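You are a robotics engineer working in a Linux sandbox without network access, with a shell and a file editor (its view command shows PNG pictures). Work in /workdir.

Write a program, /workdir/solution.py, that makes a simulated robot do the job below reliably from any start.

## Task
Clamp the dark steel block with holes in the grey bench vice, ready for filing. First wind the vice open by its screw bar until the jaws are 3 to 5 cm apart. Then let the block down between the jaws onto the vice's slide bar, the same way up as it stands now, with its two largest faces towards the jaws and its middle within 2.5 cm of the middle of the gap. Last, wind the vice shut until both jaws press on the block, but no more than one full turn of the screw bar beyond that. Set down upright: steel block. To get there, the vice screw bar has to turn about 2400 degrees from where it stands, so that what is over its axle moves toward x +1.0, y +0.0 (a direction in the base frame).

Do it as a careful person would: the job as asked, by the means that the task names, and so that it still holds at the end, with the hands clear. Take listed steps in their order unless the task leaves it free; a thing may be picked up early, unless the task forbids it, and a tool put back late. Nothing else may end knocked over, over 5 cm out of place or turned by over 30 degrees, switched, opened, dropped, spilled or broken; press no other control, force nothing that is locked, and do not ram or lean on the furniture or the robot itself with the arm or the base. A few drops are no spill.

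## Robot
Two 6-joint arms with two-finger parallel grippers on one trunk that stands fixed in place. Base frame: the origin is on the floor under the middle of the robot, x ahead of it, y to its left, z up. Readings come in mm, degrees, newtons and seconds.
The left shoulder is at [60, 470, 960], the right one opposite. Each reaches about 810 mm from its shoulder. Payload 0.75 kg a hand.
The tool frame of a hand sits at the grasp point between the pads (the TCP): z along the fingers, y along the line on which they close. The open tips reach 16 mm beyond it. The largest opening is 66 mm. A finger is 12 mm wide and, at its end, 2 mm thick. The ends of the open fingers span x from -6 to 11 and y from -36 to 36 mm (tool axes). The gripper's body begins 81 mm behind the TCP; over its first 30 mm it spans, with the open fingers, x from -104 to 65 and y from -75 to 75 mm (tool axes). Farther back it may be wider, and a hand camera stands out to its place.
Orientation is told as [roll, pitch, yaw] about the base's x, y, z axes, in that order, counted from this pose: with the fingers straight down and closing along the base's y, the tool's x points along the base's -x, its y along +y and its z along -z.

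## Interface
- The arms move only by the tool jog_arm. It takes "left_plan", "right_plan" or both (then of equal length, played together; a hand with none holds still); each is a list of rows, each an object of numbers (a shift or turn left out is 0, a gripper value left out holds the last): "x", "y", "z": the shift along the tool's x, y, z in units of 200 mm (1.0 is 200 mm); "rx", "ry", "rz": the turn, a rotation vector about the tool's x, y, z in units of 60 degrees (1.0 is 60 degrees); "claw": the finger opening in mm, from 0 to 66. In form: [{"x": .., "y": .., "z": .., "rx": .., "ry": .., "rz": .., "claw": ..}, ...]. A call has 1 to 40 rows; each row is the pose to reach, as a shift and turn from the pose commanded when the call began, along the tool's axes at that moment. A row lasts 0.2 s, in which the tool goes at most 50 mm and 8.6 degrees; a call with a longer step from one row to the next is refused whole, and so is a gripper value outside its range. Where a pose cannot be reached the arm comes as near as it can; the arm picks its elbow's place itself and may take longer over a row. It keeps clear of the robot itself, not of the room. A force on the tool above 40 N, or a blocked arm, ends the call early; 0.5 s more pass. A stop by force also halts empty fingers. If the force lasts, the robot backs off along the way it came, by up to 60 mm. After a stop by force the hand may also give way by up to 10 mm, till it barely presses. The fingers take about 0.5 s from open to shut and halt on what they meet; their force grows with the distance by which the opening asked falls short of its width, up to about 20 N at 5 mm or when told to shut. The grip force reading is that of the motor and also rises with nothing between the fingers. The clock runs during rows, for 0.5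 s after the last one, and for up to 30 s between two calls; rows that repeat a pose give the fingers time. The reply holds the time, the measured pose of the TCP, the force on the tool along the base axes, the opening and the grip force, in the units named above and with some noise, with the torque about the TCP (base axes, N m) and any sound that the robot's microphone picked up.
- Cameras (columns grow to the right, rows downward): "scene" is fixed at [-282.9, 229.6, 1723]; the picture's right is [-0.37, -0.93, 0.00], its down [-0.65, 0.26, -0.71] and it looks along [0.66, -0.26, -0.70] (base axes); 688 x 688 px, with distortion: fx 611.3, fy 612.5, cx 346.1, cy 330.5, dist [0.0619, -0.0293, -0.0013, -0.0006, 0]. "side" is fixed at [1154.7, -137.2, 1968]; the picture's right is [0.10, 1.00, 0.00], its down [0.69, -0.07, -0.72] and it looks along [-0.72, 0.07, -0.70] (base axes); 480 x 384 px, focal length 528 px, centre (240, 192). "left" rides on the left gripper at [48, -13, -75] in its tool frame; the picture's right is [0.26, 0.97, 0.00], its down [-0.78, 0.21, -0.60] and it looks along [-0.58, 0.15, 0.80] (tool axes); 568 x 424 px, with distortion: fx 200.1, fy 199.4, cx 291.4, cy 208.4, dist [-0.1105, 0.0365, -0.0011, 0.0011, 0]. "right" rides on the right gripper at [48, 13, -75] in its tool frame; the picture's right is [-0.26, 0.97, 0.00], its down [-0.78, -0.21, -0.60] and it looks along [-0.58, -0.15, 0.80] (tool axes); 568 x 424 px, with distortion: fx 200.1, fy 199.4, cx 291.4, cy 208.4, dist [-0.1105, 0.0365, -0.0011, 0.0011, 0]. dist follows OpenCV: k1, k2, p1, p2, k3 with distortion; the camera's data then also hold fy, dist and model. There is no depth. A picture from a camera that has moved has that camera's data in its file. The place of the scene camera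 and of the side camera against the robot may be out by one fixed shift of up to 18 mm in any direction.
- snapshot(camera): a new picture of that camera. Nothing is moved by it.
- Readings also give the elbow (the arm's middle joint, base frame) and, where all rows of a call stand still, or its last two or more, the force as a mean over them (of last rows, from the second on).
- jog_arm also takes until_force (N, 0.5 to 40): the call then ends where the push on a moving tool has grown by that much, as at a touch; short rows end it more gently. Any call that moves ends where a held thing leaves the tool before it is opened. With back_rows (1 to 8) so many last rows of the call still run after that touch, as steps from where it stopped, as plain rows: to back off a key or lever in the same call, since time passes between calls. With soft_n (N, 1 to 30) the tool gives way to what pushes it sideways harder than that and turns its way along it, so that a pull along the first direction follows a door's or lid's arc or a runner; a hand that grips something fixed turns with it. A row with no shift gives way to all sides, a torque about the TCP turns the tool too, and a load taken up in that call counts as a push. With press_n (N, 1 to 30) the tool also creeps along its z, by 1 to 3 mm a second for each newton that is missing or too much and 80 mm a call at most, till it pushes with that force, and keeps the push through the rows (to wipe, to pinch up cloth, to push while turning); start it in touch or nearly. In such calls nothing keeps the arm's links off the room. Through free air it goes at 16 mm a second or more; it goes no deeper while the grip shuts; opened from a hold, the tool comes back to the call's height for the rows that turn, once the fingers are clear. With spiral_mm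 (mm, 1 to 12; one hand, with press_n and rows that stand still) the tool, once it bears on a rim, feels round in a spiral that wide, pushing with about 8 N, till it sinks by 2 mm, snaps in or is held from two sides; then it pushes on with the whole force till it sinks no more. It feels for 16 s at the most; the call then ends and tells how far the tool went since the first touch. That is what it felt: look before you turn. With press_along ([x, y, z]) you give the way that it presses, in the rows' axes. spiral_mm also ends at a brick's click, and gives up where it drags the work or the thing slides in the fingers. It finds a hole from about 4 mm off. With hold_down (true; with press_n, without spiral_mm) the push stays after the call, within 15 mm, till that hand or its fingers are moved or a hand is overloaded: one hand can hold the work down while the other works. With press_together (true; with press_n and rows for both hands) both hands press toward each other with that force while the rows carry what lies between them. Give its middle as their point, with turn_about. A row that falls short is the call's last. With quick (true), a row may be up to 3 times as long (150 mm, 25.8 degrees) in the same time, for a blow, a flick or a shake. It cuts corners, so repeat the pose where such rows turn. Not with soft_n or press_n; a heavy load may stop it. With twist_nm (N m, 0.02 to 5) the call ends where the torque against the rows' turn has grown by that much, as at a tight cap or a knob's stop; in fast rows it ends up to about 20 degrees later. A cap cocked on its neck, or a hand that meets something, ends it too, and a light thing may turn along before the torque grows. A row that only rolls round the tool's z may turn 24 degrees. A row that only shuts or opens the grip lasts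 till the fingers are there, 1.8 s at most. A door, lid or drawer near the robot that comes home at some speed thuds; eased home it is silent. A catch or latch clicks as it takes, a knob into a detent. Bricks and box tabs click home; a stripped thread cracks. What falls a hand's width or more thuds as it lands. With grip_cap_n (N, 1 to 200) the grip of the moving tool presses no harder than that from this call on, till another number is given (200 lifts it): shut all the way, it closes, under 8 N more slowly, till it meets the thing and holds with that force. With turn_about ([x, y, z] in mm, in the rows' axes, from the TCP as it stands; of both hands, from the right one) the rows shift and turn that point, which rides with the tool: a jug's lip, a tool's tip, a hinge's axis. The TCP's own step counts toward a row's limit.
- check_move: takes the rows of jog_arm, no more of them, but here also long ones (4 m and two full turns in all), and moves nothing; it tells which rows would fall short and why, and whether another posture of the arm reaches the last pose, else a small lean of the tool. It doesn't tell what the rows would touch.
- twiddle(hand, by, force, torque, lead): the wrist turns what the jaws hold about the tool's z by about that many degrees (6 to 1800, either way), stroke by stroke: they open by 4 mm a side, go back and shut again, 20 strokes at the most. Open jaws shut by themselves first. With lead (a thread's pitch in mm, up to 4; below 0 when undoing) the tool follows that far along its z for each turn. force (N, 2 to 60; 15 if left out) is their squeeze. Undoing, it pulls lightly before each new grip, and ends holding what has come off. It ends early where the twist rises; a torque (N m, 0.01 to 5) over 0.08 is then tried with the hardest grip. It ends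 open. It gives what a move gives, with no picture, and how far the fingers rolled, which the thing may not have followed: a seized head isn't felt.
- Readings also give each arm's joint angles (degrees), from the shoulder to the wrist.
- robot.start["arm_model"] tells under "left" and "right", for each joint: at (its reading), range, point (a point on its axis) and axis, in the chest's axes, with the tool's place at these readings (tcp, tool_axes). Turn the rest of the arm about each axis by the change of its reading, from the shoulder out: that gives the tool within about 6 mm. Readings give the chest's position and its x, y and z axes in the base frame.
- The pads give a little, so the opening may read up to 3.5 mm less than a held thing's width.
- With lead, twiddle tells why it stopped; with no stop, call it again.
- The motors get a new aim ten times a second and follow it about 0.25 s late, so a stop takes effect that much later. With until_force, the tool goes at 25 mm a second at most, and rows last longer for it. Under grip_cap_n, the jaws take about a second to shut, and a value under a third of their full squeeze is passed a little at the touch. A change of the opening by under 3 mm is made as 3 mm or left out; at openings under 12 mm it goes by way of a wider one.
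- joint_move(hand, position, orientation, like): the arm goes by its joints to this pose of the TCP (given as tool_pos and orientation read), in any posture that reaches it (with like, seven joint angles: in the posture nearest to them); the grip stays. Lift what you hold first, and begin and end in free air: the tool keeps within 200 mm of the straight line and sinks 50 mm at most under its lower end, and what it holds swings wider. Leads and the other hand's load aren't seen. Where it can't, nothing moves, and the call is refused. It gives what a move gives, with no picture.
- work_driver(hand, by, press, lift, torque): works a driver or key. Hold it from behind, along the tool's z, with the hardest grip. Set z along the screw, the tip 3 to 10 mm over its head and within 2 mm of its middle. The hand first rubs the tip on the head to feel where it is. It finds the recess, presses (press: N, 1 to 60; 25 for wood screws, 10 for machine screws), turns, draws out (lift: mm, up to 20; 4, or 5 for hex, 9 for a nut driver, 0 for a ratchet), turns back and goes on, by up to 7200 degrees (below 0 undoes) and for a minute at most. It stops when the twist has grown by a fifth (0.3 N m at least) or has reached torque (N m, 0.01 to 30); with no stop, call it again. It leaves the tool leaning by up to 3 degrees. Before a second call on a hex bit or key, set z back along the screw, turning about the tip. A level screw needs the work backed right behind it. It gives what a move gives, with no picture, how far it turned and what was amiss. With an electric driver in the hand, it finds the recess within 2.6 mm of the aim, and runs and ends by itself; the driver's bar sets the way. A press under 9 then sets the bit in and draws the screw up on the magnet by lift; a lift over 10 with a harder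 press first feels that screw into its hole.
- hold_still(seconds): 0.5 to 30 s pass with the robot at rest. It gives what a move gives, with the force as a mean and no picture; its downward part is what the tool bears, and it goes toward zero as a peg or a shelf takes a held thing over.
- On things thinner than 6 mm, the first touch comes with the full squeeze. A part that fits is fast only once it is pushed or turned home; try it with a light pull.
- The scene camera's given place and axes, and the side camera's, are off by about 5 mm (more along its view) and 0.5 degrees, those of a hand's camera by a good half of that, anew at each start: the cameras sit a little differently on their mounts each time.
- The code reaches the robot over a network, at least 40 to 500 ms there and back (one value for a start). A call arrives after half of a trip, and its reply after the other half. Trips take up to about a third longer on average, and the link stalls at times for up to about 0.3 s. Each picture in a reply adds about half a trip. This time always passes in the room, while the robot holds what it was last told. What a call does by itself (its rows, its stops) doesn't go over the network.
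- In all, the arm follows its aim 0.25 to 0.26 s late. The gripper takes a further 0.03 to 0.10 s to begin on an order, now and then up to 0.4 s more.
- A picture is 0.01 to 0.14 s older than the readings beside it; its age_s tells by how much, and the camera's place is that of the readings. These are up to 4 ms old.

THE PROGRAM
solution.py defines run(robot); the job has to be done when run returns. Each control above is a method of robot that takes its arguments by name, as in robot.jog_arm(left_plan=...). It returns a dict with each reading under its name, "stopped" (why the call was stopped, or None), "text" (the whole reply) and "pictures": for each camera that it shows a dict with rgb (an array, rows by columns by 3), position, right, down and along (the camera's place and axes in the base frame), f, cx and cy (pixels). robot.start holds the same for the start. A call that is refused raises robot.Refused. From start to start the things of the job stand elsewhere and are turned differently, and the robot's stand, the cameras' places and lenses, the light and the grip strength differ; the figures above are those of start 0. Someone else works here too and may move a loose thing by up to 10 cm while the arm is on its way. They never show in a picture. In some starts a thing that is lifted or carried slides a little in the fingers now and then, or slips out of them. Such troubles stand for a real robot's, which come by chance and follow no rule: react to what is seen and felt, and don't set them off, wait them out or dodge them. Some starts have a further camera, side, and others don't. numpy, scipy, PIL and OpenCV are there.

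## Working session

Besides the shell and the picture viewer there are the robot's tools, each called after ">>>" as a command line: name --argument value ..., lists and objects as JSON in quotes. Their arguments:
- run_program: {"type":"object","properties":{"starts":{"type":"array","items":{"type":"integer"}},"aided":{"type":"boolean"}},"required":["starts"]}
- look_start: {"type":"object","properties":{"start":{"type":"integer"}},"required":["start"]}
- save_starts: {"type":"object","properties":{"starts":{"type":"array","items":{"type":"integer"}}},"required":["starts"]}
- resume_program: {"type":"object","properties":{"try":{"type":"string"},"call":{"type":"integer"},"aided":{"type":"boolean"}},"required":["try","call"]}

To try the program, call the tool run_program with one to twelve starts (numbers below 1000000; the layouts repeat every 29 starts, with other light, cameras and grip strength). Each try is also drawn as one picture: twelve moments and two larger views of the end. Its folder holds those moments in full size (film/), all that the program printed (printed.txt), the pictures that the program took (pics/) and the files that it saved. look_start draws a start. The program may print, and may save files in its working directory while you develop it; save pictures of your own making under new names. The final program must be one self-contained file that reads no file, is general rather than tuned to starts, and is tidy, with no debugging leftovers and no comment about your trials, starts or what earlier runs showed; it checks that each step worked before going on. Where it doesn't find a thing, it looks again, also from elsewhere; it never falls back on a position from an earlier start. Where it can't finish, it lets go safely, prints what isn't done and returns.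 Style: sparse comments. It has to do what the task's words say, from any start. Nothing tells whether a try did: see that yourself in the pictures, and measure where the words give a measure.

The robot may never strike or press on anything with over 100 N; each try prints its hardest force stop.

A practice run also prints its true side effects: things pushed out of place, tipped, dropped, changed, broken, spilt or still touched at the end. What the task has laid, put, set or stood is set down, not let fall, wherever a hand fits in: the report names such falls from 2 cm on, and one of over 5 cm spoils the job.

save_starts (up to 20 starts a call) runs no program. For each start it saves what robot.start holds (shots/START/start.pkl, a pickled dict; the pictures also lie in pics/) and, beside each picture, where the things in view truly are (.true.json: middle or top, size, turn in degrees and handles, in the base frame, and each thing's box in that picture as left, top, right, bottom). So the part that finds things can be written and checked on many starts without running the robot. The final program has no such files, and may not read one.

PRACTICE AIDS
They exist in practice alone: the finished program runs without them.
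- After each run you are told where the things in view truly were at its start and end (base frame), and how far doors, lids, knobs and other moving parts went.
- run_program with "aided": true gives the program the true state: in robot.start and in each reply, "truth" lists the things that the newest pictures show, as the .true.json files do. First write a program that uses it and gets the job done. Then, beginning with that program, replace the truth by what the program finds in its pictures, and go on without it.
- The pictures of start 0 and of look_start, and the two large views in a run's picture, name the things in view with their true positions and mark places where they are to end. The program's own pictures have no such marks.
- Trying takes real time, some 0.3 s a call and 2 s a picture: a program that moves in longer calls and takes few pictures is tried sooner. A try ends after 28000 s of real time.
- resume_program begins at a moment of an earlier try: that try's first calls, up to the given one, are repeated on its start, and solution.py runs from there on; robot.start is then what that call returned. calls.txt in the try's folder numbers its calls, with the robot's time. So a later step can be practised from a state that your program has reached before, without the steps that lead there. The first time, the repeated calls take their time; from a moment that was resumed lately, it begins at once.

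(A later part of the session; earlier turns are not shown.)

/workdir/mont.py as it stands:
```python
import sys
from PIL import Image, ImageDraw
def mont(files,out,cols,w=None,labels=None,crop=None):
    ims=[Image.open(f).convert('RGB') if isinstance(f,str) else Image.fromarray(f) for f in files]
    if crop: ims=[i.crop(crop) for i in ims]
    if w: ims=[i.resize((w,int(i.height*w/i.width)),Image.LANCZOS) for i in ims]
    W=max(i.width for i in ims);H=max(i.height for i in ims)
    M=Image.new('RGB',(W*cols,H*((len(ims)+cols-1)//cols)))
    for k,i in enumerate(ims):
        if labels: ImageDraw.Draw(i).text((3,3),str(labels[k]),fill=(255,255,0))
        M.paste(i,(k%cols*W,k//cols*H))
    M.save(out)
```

View /workdir/runs/006_start0/film.png

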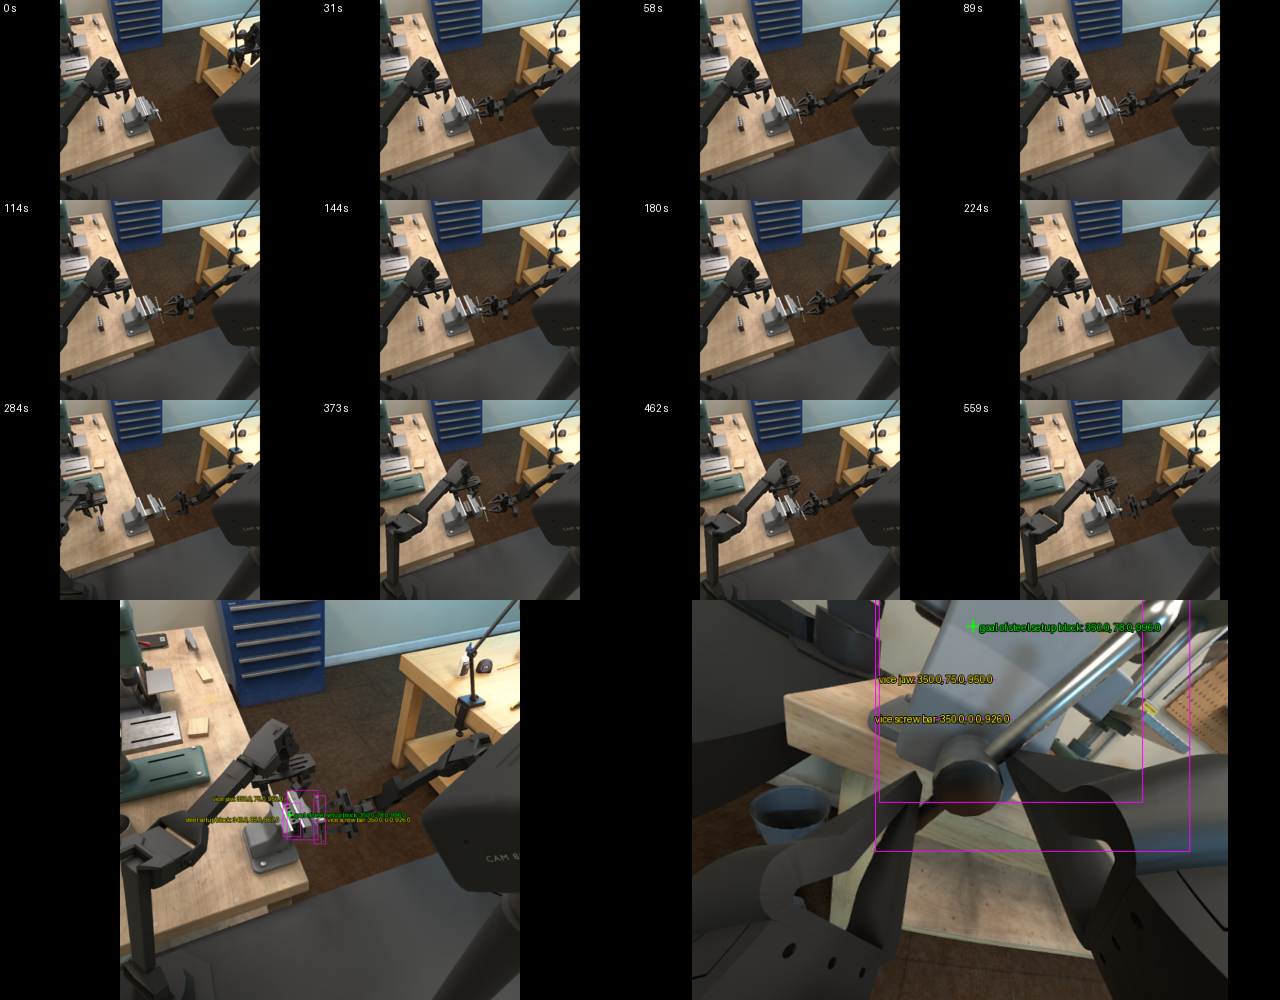

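```bash
cd /workdir; sed -n 205,368p runs/006_start0/trace.txt | cut -c1-190 | grep -v snap
```

```text
> stroke 209.26498920334396
121 jog_a r 9 t245 373.9 -78.0 933.3 | 91.5 0.2 -6.0 | F 7 6 -12 | T 0.35 0.02 0.01 | o 65.8 0.0  
  fit021 vice q=0.46 at 386.4 82.8 937.6 | 1.6 -1.9 -5.1 | 42.0 2514.9  d -3.2 0.2 0.0 | 0.3 -0.3 1.1 | 0.0 -5.8
123 jog_a r 5 t248 378.0 -35.8 939.6 | 92.2 -7.4 -5.4 | F -9 -9 6 | T 0.24 -0.13 0.26 | o 65.8 0.1  
     miss(tool) -0.7 5.3 2.1 | -0.5 -0.1 -0.5
124 jog_a r 2 t250 377.7 -38.9 933.6 | 91.5 -6.7 -5.3 | F 2 4 6 | T -0.31 0.03 -0.28 | o 65.8 0.1  
     miss(tool) -0.0 -0.6 -1.2 | 0.2 -0.0 0.2
125 jog_a r 3 t251 377.3 -39.2 935.1 | 92.0 -6.7 -5.3 | F 2 4 6 | T -0.37 0.04 -0.19 | o 29.8 20.0  
126 jog_a r 13 t255 369.4 -40.6 934.3 | -92.3 1.0 176.6 | F -1 -4 4 | T 0.25 -0.31 0.44 | o 30.0 20.1  
127 jog_a r 3 t257 375.3 -43.3 930.8 | -91.6 -0.3 175.5 | F -4 -3 5 | T 0.24 -0.10 0.22 | o 65.8 0.0  
128 jog_a r 3 t258 375.0 -82.6 925.6 | -91.3 -0.2 175.0 | F 11 8 -11 | T -0.32 0.11 -0.24 | o 65.8 0.1  
     miss(tool) 2.8 4.1 1.7 | -0.3 0.5 -0.1
> stroke 29.302675921673682
129 jog_a r 9 t261 374.6 -84.2 928.5 | 91.4 -0.7 -5.1 | F 6 4 -10 | T 0.25 0.00 0.14 | o 65.8 0.1  
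  fit022 vice q=0.48 at 390.1 82.6 937.9 | 1.6 -1.6 -6.2 | 45.0 2700.1  d 3.7 -0.2 0.3 | -0.0 0.3 -1.1 | -0.0 -0.6
131 jog_a r 4 t264 379.5 -39.5 938.4 | 92.0 -1.6 -6.0 | F -10 -10 7 | T 0.25 -0.14 0.27 | o 65.8 0.1  
     miss(tool) -0.6 4.0 1.5 | -0.3 0.2 -0.2
132 jog_a r 2 t265 378.5 -41.0 933.7 | 91.6 -1.4 -6.4 | F 1 1 6 | T -0.25 0.04 -0.01 | o 65.8 0.0  
     miss(tool) 0.3 -0.6 -0.2 | 0.1 -0.2 0.0
133 jog_a r 3 t267 377.5 -40.9 934.5 | 91.9 -1.5 -6.2 | F -2 -0 4 | T 0.18 -0.11 -0.13 | o 29.8 20.5  
134 jog_a r 2 t268 376.9 -40.9 931.9 | 91.7 27.5 -5.2 | F 0 -1 6 | T -0.17 -0.08 -0.02 | o 29.8 19.8  
135 jog_a r 3 t270 377.5 -41.3 930.7 | 91.3 28.4 -5.6 | F 3 2 2 | T 0.28 -0.12 0.23 | o 65.8 0.1  
136 jog_a r 3 t271 373.2 -82.9 929.0 | 91.5 28.4 -5.5 | F 10 9 -11 | T -0.36 0.09 -0.25 | o 65.8 0.0  
     miss(tool) -0.6 -0.7 -0.8 | -0.2 0.1 0.0
> over_vice
137 jog_a l 8 t273 295.6 66.5 1104.2 | 0.6 -7.5 -0.4 | F -9 20 -13 | T -0.24 -0.01 -0.11 | o 66.0 0.1  
     miss(tool) 1.4 -2.0 3.8 | -0.6 0.0 -0.1
  fit023 vice q=0.76 at 353.5 104.2 926.5 | 1.2 0.4 1.2 | 44.6 2727.0  d -3.1 23.4 -11.7 | 1.2 0.4 1.7 | -0.8 -2.1
> pick
> plan_grasp
139 jog_a l 13 t279 419.4 324.4 1077.4 | -0.9 -0.1 0.0 | F -8 2 -5 | T -0.02 -0.41 0.03 | o 66.0 0.0  
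     miss(tool) -1.3 2.3 -1.8 | 0.9 -0.1 -0.1
> sight_block 18 3
  fit024 block q=0.82 at 396.1 340.7 903.3 | -0.1 -0.4 0.4 |   d -17.0 18.5 -1.9 | -0.1 -0.4 0.6 | 
141 jog_a l 5 t282 398.8 341.8 982.2 | 0.3 0.2 0.0 | F 15 -7 3 | T 0.07 0.44 0.02 | o 42.0 0.1  
     miss(tool) 1.8 0.9 1.5 | -0.4 0.6 0.4
142 jog_a l 2 t283 401.3 339.6 983.1 | -0.4 -0.6 0.8 | F 4 -2 -5 | T 0.26 0.42 -0.04 | o 42.0 0.0  
     miss(tool) -0.7 -1.3 0.6 | 0.2 -0.2 -0.4
143 jog_a l 2 t284 400.6 341.6 984.4 | 0.0 -0.4 0.3 | F 0 -1 -8 | T -0.27 -0.38 0.06 | o 42.0 0.1  
     miss(tool) -0.1 0.7 -0.7 | -0.1 0.0 0.1
> sight_block 4 1.5
  fit025 block q=0.88 at 397.8 340.1 902.6 | 0.1 -0.8 0.6 |   d 1.7 -0.6 -0.7 | 0.2 -0.4 0.2 | 
145 jog_a l 3 t286 401.2 338.1 954.3 | 0.3 -0.8 0.3 | F 2 -1 6 | T 0.08 0.44 0.00 | o 42.0 0.1  
     miss(tool) 0.8 -1.9 0.7 | -0.2 0.0 0.3
146 jog_a l 2 t288 401.9 340.0 953.4 | -0.1 -0.7 0.9 | F 8 -4 3 | T 0.21 0.35 -0.02 | o 42.0 0.0  
     miss(tool) 0.1 -0.1 1.6 | 0.2 0.1 -0.3
147 jog_a l 2 t289 402.0 339.5 956.9 | 0.2 -0.9 0.4 | F 1 1 -10 | T -0.28 -0.40 0.01 | o 42.0 0.0  
     miss(tool) -0.0 -0.6 -1.9 | -0.1 -0.1 0.2
148 jog_a l 2 t290 402.4 340.1 955.7 | -0.2 -1.0 1.0 | F 9 -4 4 | T 0.24 0.41 -0.06 | o 42.0 0.0  
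     miss(tool) -0.4 0.0 -0.7 | 0.3 -0.2 -0.4
> sight_block 4 1.5
  fit026 block q=0.86 at 398.1 340.2 902.8 | 0.7 -0.6 0.5 |   d 0.4 0.1 0.2 | 0.6 0.2 -0.1 | 
150 jog_a l 4 t293 402.9 340.0 931.9 | 0.9 -0.7 0.4 | F -1 1 6 | T 0.02 0.32 0.02 | o 42.0 0.0  
     miss(tool) -0.1 0.1 1.4 | -0.2 -0.1 0.1
151 jog_a l 2 t294 403.2 340.4 932.6 | 0.6 -0.4 0.4 | F -4 -0 -4 | T 0.07 -0.17 -0.04 | o 42.0 0.1  
     miss(tool) -0.4 0.5 0.7 | 0.1 0.2 0.1
> sight_block 2 1
  fit027 block q=0.77 at 398.2 339.9 903.4 | 1.1 -0.2 0.4 |   d 0.1 -0.3 0.6 | 0.4 0.4 -0.1 | 
153 jog_a l 2 t296 403.7 339.7 935.4 | 1.0 -0.4 0.4 | F -12 6 -4 | T -0.31 -0.37 0.00 | o 42.0 0.1  
     miss(tool) -0.6 0.4 -1.6 | 0.1 -0.2 -0.0
154 jog_a l 2 t298 403.1 338.5 933.9 | 1.4 -0.3 0.4 | F -6 3 0 | T -0.07 -0.48 -0.05 | o 42.0 0.0  
     miss(tool) 0.0 -0.8 -0.1 | -0.3 -0.1 -0.0
155 jog_a l 3 t299 402.7 338.6 933.5 | 1.5 -0.1 0.5 | F -7 4 0 | T -0.28 -0.55 0.02 | o 25.2 20.3  
156 jog_a l 5 t301 400.6 336.8 953.9 | 1.3 0.5 0.2 | F 1 -1 -15 | T -0.11 -0.48 0.00 | o 25.2 20.2  
     miss(tool) 2.1 -1.9 4.5 | 0.2 0.6 0.3
> sight_held
  fit028 block q=0.76 at 396.5 338.6 923.6 | 1.5 -0.3 -0.4 |   d 0.8 0.6 -0.5 | 0.6 -0.7 -0.4 | 
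     held 3.7 1.1 30.6 | 0.2 -0.8 -0.5
> place
158 jog_a l 18 t306 336.5 78.1 1090.4 | 1.2 1.0 2.1 | F -16 24 -20 | T -0.30 -0.37 -0.04 | o 25.2 19.6  
     miss(tool) -2.2 1.5 1.3 | -0.1 -0.2 -0.4
> sight_held
  fit029 block q=0.76 at 331.0 80.3 1061.0 | 3.0 1.5 2.0 |   d -1.0 0.3 1.0 | 1.6 1.3 0.4 | 
     held 4.7 1.4 29.6 | 1.8 0.5 -0.0
  fit030 vice q=0.47 at 352.7 103.6 925.2 | 1.1 0.8 0.9 | 45.5 2727.9  d -0.8 -0.6 -1.3 | -0.1 0.4 -0.4 | -0.0 -1.2
     block-seat -23.9 2.4 95.8 | 1.9 0.8 1.2
160 jog_a l 4 t310 352.0 76.7 1066.9 | 0.3 0.5 1.3 | F 17 -26 6 | T 0.49 0.17 0.08 | o 25.2 20.5  
     miss(tool) -2.4 -0.8 3.6 | -1.0 0.2 -0.4
161 jog_a l 2 t311 349.7 77.8 1068.3 | -0.7 0.5 0.9 | F 19 -26 8 | T 0.46 0.20 0.04 | o 25.2 20.2  
     miss(tool) -0.2 0.4 2.2 | 0.0 0.2 0.0
162 jog_a l 2 t312 349.0 77.2 1073.5 | -0.9 0.1 0.8 | F -6 10 -16 | T -0.38 -0.17 -0.05 | o 25.2 20.3  
     miss(tool) 0.6 -0.3 -2.9 | 0.2 -0.2 0.1
163 jog_a l 2 t314 350.8 78.4 1070.7 | -0.9 0.4 1.1 | F 4 -8 4 | T 0.36 0.07 0.03 | o 25.2 20.5  
     miss(tool) -1.3 0.9 -0.2 | 0.2 0.1 -0.2
164 jog_a l 2 t315 347.7 76.2 1072.4 | -0.6 -0.1 0.8 | F -13 17 -17 | T -0.45 -0.21 -0.04 | o 25.2 20.1  
     miss(tool) 1.9 -1.3 -1.8 | -0.1 -0.4 0.1
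> sight_held
  fit031 block q=0.76 at 342.8 77.5 1042.8 | 2.1 0.6 0.8 |   d -0.2 0.3 0.2 | 0.9 0.2 0.1 | 
     held 4.9 1.8 29.5 | 2.7 0.7 0.0
  fit032 vice q=0.51 at 352.6 102.7 925.0 | 1.1 0.9 0.8 | 45.5 2721.1  d -0.1 -1.0 -0.2 | -0.0 0.1 -0.0 | -0.0 -8.0
     block-seat -12.0 -0.0 78.0 | 1.0 -0.3 -0.1
166 jog_a l 7 t319 356.6 79.2 1024.1 | -1.1 0.8 0.9 | F 18 -24 3 | T 0.46 0.19 0.01 | o 25.2 19.6  
     miss(tool) -1.5 1.7 5.1 | -0.5 0.6 -0.1
167 jog_a l 2 t320 355.8 76.7 1030.5 | -2.0 -0.2 0.9 | F 1 -0 -12 | T -0.17 -0.01 -0.04 | o 25.2 20.2  
     miss(tool) -0.7 -0.9 -1.3 | 0.4 -0.4 -0.1
168 jog_a l 2 t321 354.0 76.8 1032.1 | -2.0 0.2 0.5 | F -3 3 -8 | T -0.10 -0.27 0.03 | o 25.2 20.1  
     miss(tool) 1.1 -0.9 -2.9 | 0.4 0.0 0.3
169 jog_a l 2 t322 355.7 79.5 1026.8 | -1.2 0.0 1.1 | F 6 -9 3 | T 0.32 0.35 -0.05 | o 25.2 19.6  
     miss(tool) -0.6 2.0 2.3 | -0.4 -0.2 -0.3
170 jog_a l 2 t324 353.8 77.8 1032.2 | -1.8 0.4 0.5 | F -12 17 -14 | T -0.28 -0.35 0.03 | o 25.2 19.9  
     miss(tool) 1.3 0.1 -3.0 | 0.2 0.2 0.3
> sight_held
  fit033 block q=0.79 at 348.4 79.1 1003.5 | 2.2 1.7 0.4 |   d -0.4 0.5 0.4 | 1.3 0.6 -0.0 | 
     held 5.3 2.3 29.0 | 4.0 1.3 0.0
  fit034 vice q=0.56 at 352.6 102.4 926.0 | 1.3 0.5 0.9 | 45.5 2728.7  d -0.0 -0.3 0.9 | 0.2 -0.4 0.1 | -0.0 -0.4
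     block-seat -5.2 1.3 37.9 | 0.9 1.2 -0.5
172 jog_a l 5 t327 359.3 77.3 1002.5 | -2.2 -0.7 1.5 | F 17 -22 1 | T 0.35 0.34 -0.01 | o 25.2 20.1  
     miss(tool) -0.9 -0.2 4.2 | -0.5 0.1 -0.6
173 jog_a l 2 t329 358.0 77.3 1005.6 | -2.8 -0.9 0.7 | F 17 -23 1 | T 0.47 0.17 0.01 | o 25.2 19.8  
     miss(tool) 0.3 -0.3 1.1 | 0.1 -0.0 0.2
174 jog_a l 2 t330 358.5 77.9 1006.4 | -2.8 -0.8 0.9 | F -2 2 -14 | T -0.31 -0.38 -0.06 | o 25.2 19.7  
     miss(tool) -0.2 0.2 0.3 | 0.1 0.0 0.0
> sight_held
  fit035 block q=0.83 at 353.7 78.7 977.1 | 1.0 -0.1 0.9 |   d 0.4 -0.0 -0.4 | -0.2 -0.6 0.1 | 
     held 4.9 2.2 29.4 | 3.8 0.7 0.1
  fit036 vice q=0.52 at 352.6 102.0 925.8 | 1.3 0.6 0.9 | 45.5 2731.1  d -0.0 -0.4 -0.1 | -0.0 0.2 -0.0 | -0.0 2.0
     block-seat 0.2 0.6 11.7 | -0.2 -0.7 -0.1
176 jog_a l 3 t333 357.1 76.9 1002.8 | -3.1 -0.4 1.0 | F 2 -4 4 | T 0.51 0.20 0.04 | o 25.2 20.2  
     miss(tool) 1.2 -0.9 -7.8 | 0.6 -0.3 -0.1
177 jog_a l 2 t334 357.3 75.7 1000.4 | -3.4 -0.5 1.0 | F 4 -10 13 | T 0.44 0.44 0.09 | o 25.2 19.7  
     miss(tool) 1.0 -2.0 -5.4 | 0.9 -0.4 -0.1
178 jog_a l 2 t336 357.3 75.8 1000.4 | -3.4 -0.5 0.9 | F 9 -14 16 | T 0.33 0.40 0.20 | o 25.2 20.1  
     miss(tool) 1.0 -1.9 -5.4 | 0.9 -0.4 0.0
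179 jog_a l 2 t337 357.2 75.9 1000.4 | -3.3 -0.5 0.9 | F -7 2 6 | T -0.56 -0.11 0.24 | o 25.2 19.6  
     miss(tool) 1.1 -1.8 -5.4 | 0.8 -0.4 0.0
180 jog_a l 2 t338 357.3 75.9 1000.4 | -3.2 -0.5 0.9 | F -5 -3 14 | T 0.03 -0.14 0.36 | o 25.2 20.2  
     miss(tool) 1.0 -1.8 -5.4 | 0.7 -0.4 0.0
> sight_held
  fit037 block q=0.80 at 352.8 76.6 970.6 | 0.3 -0.1 0.8 |   d 0.3 -0.0 -0.2 | -0.3 -0.4 -0.1 | 
     held 4.7 2.2 29.7 | 3.5 0.3 -0.0
  fit038 vice q=0.51 at 352.8 101.5 926.1 | 0.7 0.5 0.7 | 45.5 2727.7  d 0.3 -0.5 0.3 | -0.6 -0.2 -0.3 | -0.0 -1.4
     block-seat -0.7 -1.6 4.7 | -0.4 -0.6 0.2
182 jog_a l 4 t342 357.4 75.8 1000.1 | -3.6 -0.1 0.8 | F 7 -20 34 | T 1.49 0.45 0.33 | o 25.0 20.1  
     miss(tool) 0.8 -2.2 -7.3 | 0.8 -0.3 -0.1
> sight_held
  fit039 block q=0.82 at 353.0 76.3 970.7 | -0.3 0.2 0.8 |   d 0.0 -0.1 -0.0 | -0.2 -0.1 0.0 | 
     held 4.6 2.2 29.7 | 3.3 0.2 0.0
  fit040 vice q=0.50 at 353.1 101.5 926.4 | 0.7 0.5 0.7 | 45.5 2727.0  d 0.3 -0.0 0.2 | -0.0 0.0 0.1 | -0.0 -2.1
     block-seat -0.9 -1.9 4.5 | -1.0 -0.3 0.1
184 jog_a l 3 t350 357.3 75.7 1000.1 | -3.7 0.1 0.7 | F -5 -5 23 | T 0.94 -0.10 0.37 | o 25.2 0.0  
186 jog_a l 11 t353 356.9 81.3 1048.4 | 0.9 1.3 0.6 | F -15 20 -12 | T -0.37 -0.29 -0.03 | o 29.0 0.2  
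     miss(tool) -7.9 5.8 23.3 | -3.5 1.0 0.1
> over_vice
187 jog_a l 4 t355 323.5 87.7 1091.8 | 0.5 -3.4 1.0 | F 13 -19 7 | T -0.44 -0.16 -0.12 | o 66.0 0.0  
     miss(tool) 0.1 -0.7 4.6 | -0.5 0.4 -0.3
  fit041 vice q=0.71 at 353.2 103.3 925.6 | 1.2 0.7 1.0 | 44.8 2725.9  d 0.1 1.8 -0.7 | 0.5 0.2 0.3 | -0.7 -3.2
     block-seat -35.0 12.9 95.9 | 2.6 -3.9 0.1
> clamp
```

```bash
cd /workdir; sed -n 450,600p runs/006_start0/trace.txt | cut -c1-190 | grep -v miss; grep 'snap right' runs/006_start0/trace.txt | sed -E "s/.*screw', ([-0-9.]+).*/\1/" | tr '\n' ' '; grep -A1 'snap right' runs/006_start0/trace.txt | grep fit | awk '{printf "%s/%s ", $3, $14}'
```

```text
> stroke -334.92405407768973
238 jog_a r 9 t451 371.5 -68.4 929.7 | -92.0 3.8 174.6 | F 4 3 -9 | T -0.27 0.08 -0.21 | o 66.0 0.1  
239 snap right [('vice screw', 1801.0), ('steel setu', ([349.0, 84.0, 967.0], 0.0, 0)), ('vice jaw', 30.0)]
  fit048 vice q=0.62 at 388.3 82.0 939.7 | 2.1 -1.7 -5.6 | 30.0 1801.3  d -0.4 0.2 -0.3 | -0.0 0.0 -0.0 | 0.0 2.4
240 jog_a r 4 t455 374.8 -23.2 939.6 | -92.5 0.5 174.1 | F -9 -10 5 | T 0.20 -0.13 0.25 | o 66.0 0.0  
241 jog_a r 2 t456 376.6 -28.2 935.2 | -92.1 -0.1 174.6 | F 2 3 4 | T 0.02 0.05 -0.13 | o 66.0 0.1  
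242 jog_a r 2 t457 375.6 -26.2 934.6 | -92.0 0.3 174.2 | F 4 2 3 | T 0.31 -0.05 0.28 | o 66.0 0.1  
243 jog_a r 3 t459 375.2 -25.8 934.6 | -92.0 0.2 174.1 | F 2 2 5 | T -0.50 0.00 0.02 | o 29.3 20.2  
244 jog_a r 13 t462 370.8 -22.5 934.6 | 92.0 -2.6 -5.4 | F -9 -8 7 | T 0.09 0.07 0.25 | o 29.3 20.1  
245 jog_a r 3 t464 371.7 -22.5 933.2 | 91.7 -3.4 -5.7 | F -7 -4 4 | T 0.30 -0.01 0.10 | o 66.0 0.0  
246 jog_a r 3 t466 369.8 -63.6 930.0 | 91.9 -3.1 -5.7 | F 10 8 -11 | T -0.30 0.09 -0.21 | o 66.0 0.1  
> stroke -154.9626002391786
247 jog_a r 9 t468 370.1 -65.0 930.5 | -91.9 3.5 174.3 | F 7 5 -11 | T 0.11 -0.02 0.08 | o 66.0 0.0  
248 snap right [('vice screw', 1619.6), ('steel setu', ([349.0, 84.0, 967.0], 0.0, 0)), ('vice jaw', 27.0)]
  fit049 vice q=0.65 at 388.3 81.6 939.8 | 2.1 -1.7 -5.7 | 27.0 1620.0  d -0.0 -0.4 0.1 | -0.0 0.0 -0.0 | 0.0 1.1
249 jog_a r 4 t472 376.4 -21.0 939.7 | -92.5 1.7 174.2 | F -9 -10 6 | T 0.25 -0.13 0.27 | o 66.0 0.1  
250 jog_a r 2 t473 375.4 -23.9 935.7 | -92.1 1.6 174.3 | F 2 3 6 | T -0.31 0.13 -0.24 | o 66.0 0.2  
251 jog_a r 3 t475 375.3 -24.1 934.8 | -92.0 1.6 174.3 | F 2 6 6 | T -0.64 0.04 -0.16 | o 29.3 19.6  
252 jog_a r 11 t478 371.0 -21.2 935.5 | 92.6 23.3 -4.1 | F -6 0 7 | T 0.51 0.18 0.02 | o 29.3 19.9  
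253 jog_a r 3 t480 374.3 -24.0 934.5 | 92.3 22.5 -4.5 | F -3 -1 5 | T 0.10 0.07 -0.03 | o 66.0 0.0  
254 jog_a r 3 t481 372.5 -63.4 929.4 | 91.8 22.7 -4.9 | F 10 9 -11 | T -0.32 0.09 -0.26 | o 66.0 0.0  
> over_vice
255 jog_a l 2 t482 322.8 101.4 1095.9 | -0.3 -3.7 1.0 | F 12 -20 12 | T 0.42 0.19 0.11 | o 66.0 0.0  
256 snap left [('vice screw', 1465.6), ('steel setu', ([349.0, 84.0, 967.0], 0.0, 0)), ('vice jaw', 24.4)]
  fit050 vice q=0.76 at 353.4 103.6 925.4 | 1.1 0.7 1.1 | 24.4 1464.5  d 0.1 0.3 -0.2 | -0.1 -0.0 0.1 | -0.1 -0.5
     block-seat -35.0 15.7 99.9 | 1.9 -4.1 0.1
> stroke -60
257 jog_a r 1 t485 372.3 -63.8 930.3 | 92.0 23.3 -4.8 | F 8 8 -12 | T 0.12 -0.03 -0.03 | o 66.0 0.0  
258 snap right [('vice screw', 1465.6), ('steel setu', ([349.0, 84.0, 967.0], 0.0, 0)), ('vice jaw', 24.4)]
  fit051 vice q=0.62 at 386.0 82.5 937.9 | 1.7 -1.8 -5.4 | 24.4 1465.7  d -2.3 0.8 -2.0 | -0.3 -0.2 0.3 | 0.0 0.7
259 jog_a r 4 t488 377.3 -19.8 937.9 | 92.7 23.4 -4.4 | F -10 -10 6 | T 0.24 -0.08 0.25 | o 66.0 0.1  
260 jog_a r 2 t489 378.2 -20.5 932.2 | 91.5 23.9 -4.6 | F -9 -7 5 | T 0.34 0.00 0.06 | o 66.0 0.0  
261 jog_a r 3 t491 378.4 -20.4 932.4 | 91.5 23.9 -4.4 | F -11 -9 8 | T -0.13 0.15 -0.39 | o 29.3 20.4  
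262 jog_a r 2 t492 379.4 -19.7 935.0 | 92.0 -2.7 -5.3 | F -6 -6 7 | T -0.45 0.19 -0.06 | o 29.3 20.0  
263 jog_a r 3 t494 380.2 -19.8 934.0 | 91.6 -3.6 -5.3 | F -5 -4 5 | T 0.24 -0.04 0.26 | o 66.0 0.1  
264 jog_a r 3 t495 373.7 -59.3 928.3 | 91.2 -3.1 -5.3 | F 11 9 -12 | T -0.30 0.08 -0.25 | o 66.0 0.1  
> over_vice
265 jog_a l 2 t497 322.9 101.1 1099.2 | -0.3 -4.2 0.9 | F -11 18 -12 | T -0.40 -0.13 -0.09 | o 66.0 0.0  
266 snap left [('vice screw', 1439.0), ('steel setu', ([349.0, 84.0, 967.0], 0.0, 0)), ('vice jaw', 24.0)]
  fit052 vice q=0.75 at 353.6 103.7 925.0 | 1.2 0.7 1.1 | 24.0 1437.8  d 0.3 0.0 -0.4 | 0.1 0.0 -0.0 | 0.0 -1.2
     block-seat -34.8 15.0 103.5 | 1.8 -4.7 0.0
> stroke -60
267 jog_a r 9 t501 374.1 -61.8 929.6 | -91.3 4.0 174.9 | F 5 5 -8 | T -0.09 -0.04 0.07 | o 66.0 0.0  
268 snap right [('vice screw', 1439.0), ('steel setu', ([349.0, 84.0, 967.0], 0.0, 0)), ('vice jaw', 24.0)]
  fit053 vice q=0.62 at 387.4 82.5 940.0 | 2.2 -1.6 -5.5 | 24.0 1439.4  d 1.4 0.0 2.1 | 0.4 0.2 -0.2 | -0.0 0.3
269 jog_a r 4 t504 375.0 -18.0 939.7 | -92.5 2.5 174.3 | F -9 -11 6 | T 0.27 -0.13 0.26 | o 66.0 0.1  
270 jog_a r 2 t506 376.6 -20.0 936.7 | -92.6 2.1 174.3 | F 0 2 6 | T -0.27 0.04 -0.30 | o 66.0 0.0  
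271 jog_a r 3 t507 376.5 -20.3 934.7 | -92.4 2.0 174.3 | F -2 0 6 | T -0.64 0.05 -0.12 | o 29.3 20.6  
272 jog_a r 5 t509 375.0 -19.4 937.4 | -96.0 59.9 169.6 | F -9 -6 7 | T 0.04 0.42 -0.23 | o 29.3 20.3  
273 jog_a r 3 t511 376.0 -19.1 935.4 | -95.2 61.7 170.0 | F -3 -2 3 | T 0.34 0.05 0.07 | o 66.0 0.1  
274 jog_a r 3 t512 371.8 -59.1 929.6 | -94.4 61.4 170.7 | F 10 10 -13 | T -0.29 0.10 -0.28 | o 66.0 0.0  
> over_vice
275 jog_a l 2 t513 323.7 101.9 1093.3 | 0.0 -3.3 1.6 | F 1 -2 7 | T 0.44 0.19 -0.01 | o 66.0 0.1  
276 snap left [('vice screw', 1383.1), ('steel setu', ([349.0, 84.0, 967.0], 0.0, 0)), ('vice jaw', 23.1)]
  fit054 vice q=0.75 at 353.2 103.6 925.4 | 1.2 0.7 1.1 | 23.0 1381.8  d -0.5 -0.1 0.4 | 0.0 -0.1 0.0 | 0.0 0.4
     block-seat -34.3 15.7 97.4 | 2.2 -3.7 0.7
> stroke -60
277 jog_a r 1 t516 371.7 -60.4 931.1 | -94.6 60.5 170.6 | F 6 6 -9 | T -0.31 0.09 -0.22 | o 66.0 0.0  
278 snap right [('vice screw', 1383.1), ('steel setu', ([349.0, 84.0, 967.0], 0.0, 0)), ('vice jaw', 23.1)]
  fit055 vice q=0.64 at 386.6 83.2 939.5 | 2.0 -1.1 -5.7 | 23.0 1383.2  d -0.8 0.7 -0.6 | -0.2 0.5 -0.2 | 0.0 1.9
279 jog_a r 4 t519 374.9 -15.7 937.5 | -94.4 57.8 170.5 | F -10 -11 6 | T 0.24 -0.13 0.26 | o 66.0 0.1  
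280 jog_a r 2 t521 374.4 -19.5 933.1 | -93.7 57.7 171.2 | F 2 4 6 | T -0.28 0.10 -0.24 | o 66.0 0.0  
281 jog_a r 2 t522 376.9 -17.9 933.6 | -93.8 57.7 171.0 | F -10 -9 6 | T -0.11 -0.08 0.02 | o 66.0 0.1  
282 jog_a r 3 t523 373.6 -16.1 935.0 | -94.6 57.6 171.0 | F -7 -9 4 | T 0.08 -0.03 -0.02 | o 29.3 20.2  
283 jog_a r 5 t525 373.9 -15.1 933.0 | 94.5 65.4 -1.4 | F -9 -6 7 | T -0.04 1.21 0.31 | o 29.8 19.7  
284 jog_a r 3 t527 377.0 -16.1 933.2 | 94.0 60.8 -2.5 | F -3 -3 3 | T 0.23 -0.07 0.27 | o 65.8 0.0  
285 jog_a r 3 t528 370.9 -57.2 928.8 | 93.4 61.2 -3.0 | F 9 9 -10 | T -0.31 0.10 -0.30 | o 65.8 0.0  
> over_vice
286 jog_a l 2 t530 325.0 99.9 1095.7 | -0.1 -4.2 0.5 | F -4 5 -9 | T -0.47 -0.14 -0.04 | o 66.0 0.1  
287 snap left [('vice screw', 1372.7), ('steel setu', ([349.0, 84.0, 967.0], 0.0, 0)), ('vice jaw', 22.9)]
  fit056 vice q=0.73 at 353.5 103.4 925.4 | 1.1 0.7 1.1 | 22.9 1333.3  d 0.4 -0.2 -0.1 | -0.1 0.0 -0.1 | 0.8 6.9
     block-seat -32.5 12.9 100.0 | 2.1 -4.7 -0.4
> stroke -60
288 jog_a r 1 t532 370.3 -58.2 929.5 | 94.1 64.6 -2.1 | F 6 6 -9 | T -0.34 0.04 -0.17 | o 65.8 0.1  
289 snap right [('vice screw', 1372.7), ('steel setu', ([349.0, 84.0, 967.0], 0.0, 0)), ('vice jaw', 22.9)]
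  fit057 vice q=0.40 at 386.1 83.0 937.9 | 2.0 -2.2 -5.6 | 22.1 1322.7  d -0.5 -0.2 -1.6 | -0.0 -1.1 0.1 | 0.0 -3.7
290 jog_a r 4 t535 378.7 -16.2 937.4 | 95.1 60.2 -1.1 | F -10 -11 6 | T 0.23 -0.12 0.28 | o 65.8 0.1  
291 jog_a r 2 t536 377.4 -16.6 931.0 | 94.1 60.4 -1.9 | F 3 3 6 | T -0.41 0.03 -0.01 | o 65.8 0.0  
292 jog_a r 3 t538 373.0 -15.8 928.9 | 93.9 61.0 -1.6 | F -3 1 4 | T -0.19 0.09 -0.28 | o 35.0 19.3  
293 jog_a r 4 t539 373.1 -15.9 929.4 | 93.6 54.8 -2.2 | F 1 1 2 | T -0.28 0.35 -0.05 | o 34.8 20.2 stopped in row 4 (right hand): the arm was blocked (hand on something outside); the command
294 jog_a r 3 t541 373.2 -16.0 929.5 | 93.6 54.7 -2.1 | F -2 0 0 | T -0.06 0.07 -0.10 | o 65.8 0.0  
295 jog_a r 3 t542 368.0 -57.1 922.1 | 92.9 54.5 -2.7 | F 10 10 -12 | T -0.31 0.14 -0.26 | o 65.8 0.1  
> over_vice
296 jog_a l 2 t544 323.4 103.1 1092.6 | 0.5 -3.2 1.6 | F 8 -12 3 | T -0.32 -0.36 -0.02 | o 66.0 0.1  
297 snap left [('vice screw', 1367.4), ('steel setu', ([349.0, 85.0, 967.0], 0.0, 0)), ('vice jaw', 22.8)]
  fit058 vice q=0.73 at 353.5 103.4 925.3 | 1.2 0.7 1.1 | 22.8 1318.9  d 0.0 0.1 -0.0 | 0.1 -0.0 0.0 | 0.9 2.5
     block-seat -34.7 16.3 96.8 | 2.6 -3.6 0.7
> stroke -60
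298 jog_a r 1 t547 367.7 -57.4 922.6 | 92.9 54.5 -2.6 | F 7 7 -11 | T -0.21 0.07 -0.18 | o 65.8 0.1  
299 jog_a r 2 t548 375.3 -57.9 931.3 | 93.5 54.4 -2.9 | F -3 -2 -11 | T 0.29 -0.04 0.13 | o 65.8 0.0  
300 snap right [('vice screw', 1367.4), ('steel setu', ([349.0, 85.0, 967.0], 0.0, 0)), ('vice jaw', 22.8)]
  fit059 vice q=0.42 at 386.1 82.8 938.4 | 1.9 -2.0 -5.6 | 21.9 1305.9  d -0.0 -0.2 0.5 | -0.0 0.2 0.0 | 0.0 -10.6
301 jog_a r 6 t552 376.7 -16.5 938.6 | 93.3 43.7 -3.0 | F -10 -10 6 | T 0.23 -0.11 0.25 | o 65.8 0.0  
302 jog_a r 2 t553 378.5 -16.9 934.8 | 93.1 43.9 -3.5 | F -0 3 8 | T -0.33 0.09 -0.04 | o 65.5 0.1  
303 jog_a r 3 t559 373.3 -16.0 928.2 | 92.4 46.4 -3.3 | F -5 -0 6 | T -0.46 0.84 0.10 | o 46.8 19.6  
-0.0 -0.0 -0.0 155.0 331.6 511.4 686.9 859.6 1039.7 1218.4 1398.8 1579.6 1758.7 1937.8 2119.8 2298.7 2475.8 2658.6 2689.3 2672.0 2520.1 2343.5 2161.3 1980.1 1801.0 1619.6 1465.6 1439.0 1383.1 1372.7 1367.4 q=0.57/-0.1 q=0.62/0.2 q=0.65/0.0 q=0.51/178.7 q=0.49/359.8 q=0.50/538.9 q=0.50/719.2 q=0.50/901.3 q=0.48/1080.8 q=0.47/1259.2 q=0.45/1438.2 q=0.45/1620.9 q=0.46/1799.2 q=0.47/1979.3 q=0.46/2159.3 q=0.44/2339.6 q=0.46/2514.9 q=0.48/2700.1 q=0.42/2717.9 q=0.63/2672.4 q=0.63/2520.4 q=0.62/2343.6 q=0.63/2161.7 q=0.64/1980.4 q=0.62/1801.3 q=0.65/1620.0 q=0.62/1465.7 q=0.62/1439.4 q=0.64/1383.2 q=0.40/1322.7 q=0.42/1305.9 
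```

```bash
cd /workdir; python -c "
from mont import mont
N=[8,21,27,28,30,35,36,38,39,41,50,56]
mont([f'runs/006_start0/fit{n:03d}.jpg' for n in N],'v/a.png',4,None,N)"; grep -n "293\|283" runs/006_start0/calls.txt | cut -c1-400; grep '^293' runs/006_start0/trace.txt
```

```text
151:151 293.9 s jog_arm
283:283 525.3 s jog_arm
293:293 539.4 s jog_arm
293 jog_a r 4 t539 373.1 -15.9 929.4 | 93.6 54.8 -2.2 | F 1 1 2 | T -0.28 0.35 -0.05 | o 34.8 20.2 stopped in row 4 (right hand): the arm was blocked (hand on something outside); the commanded pose is now the measured one 
```

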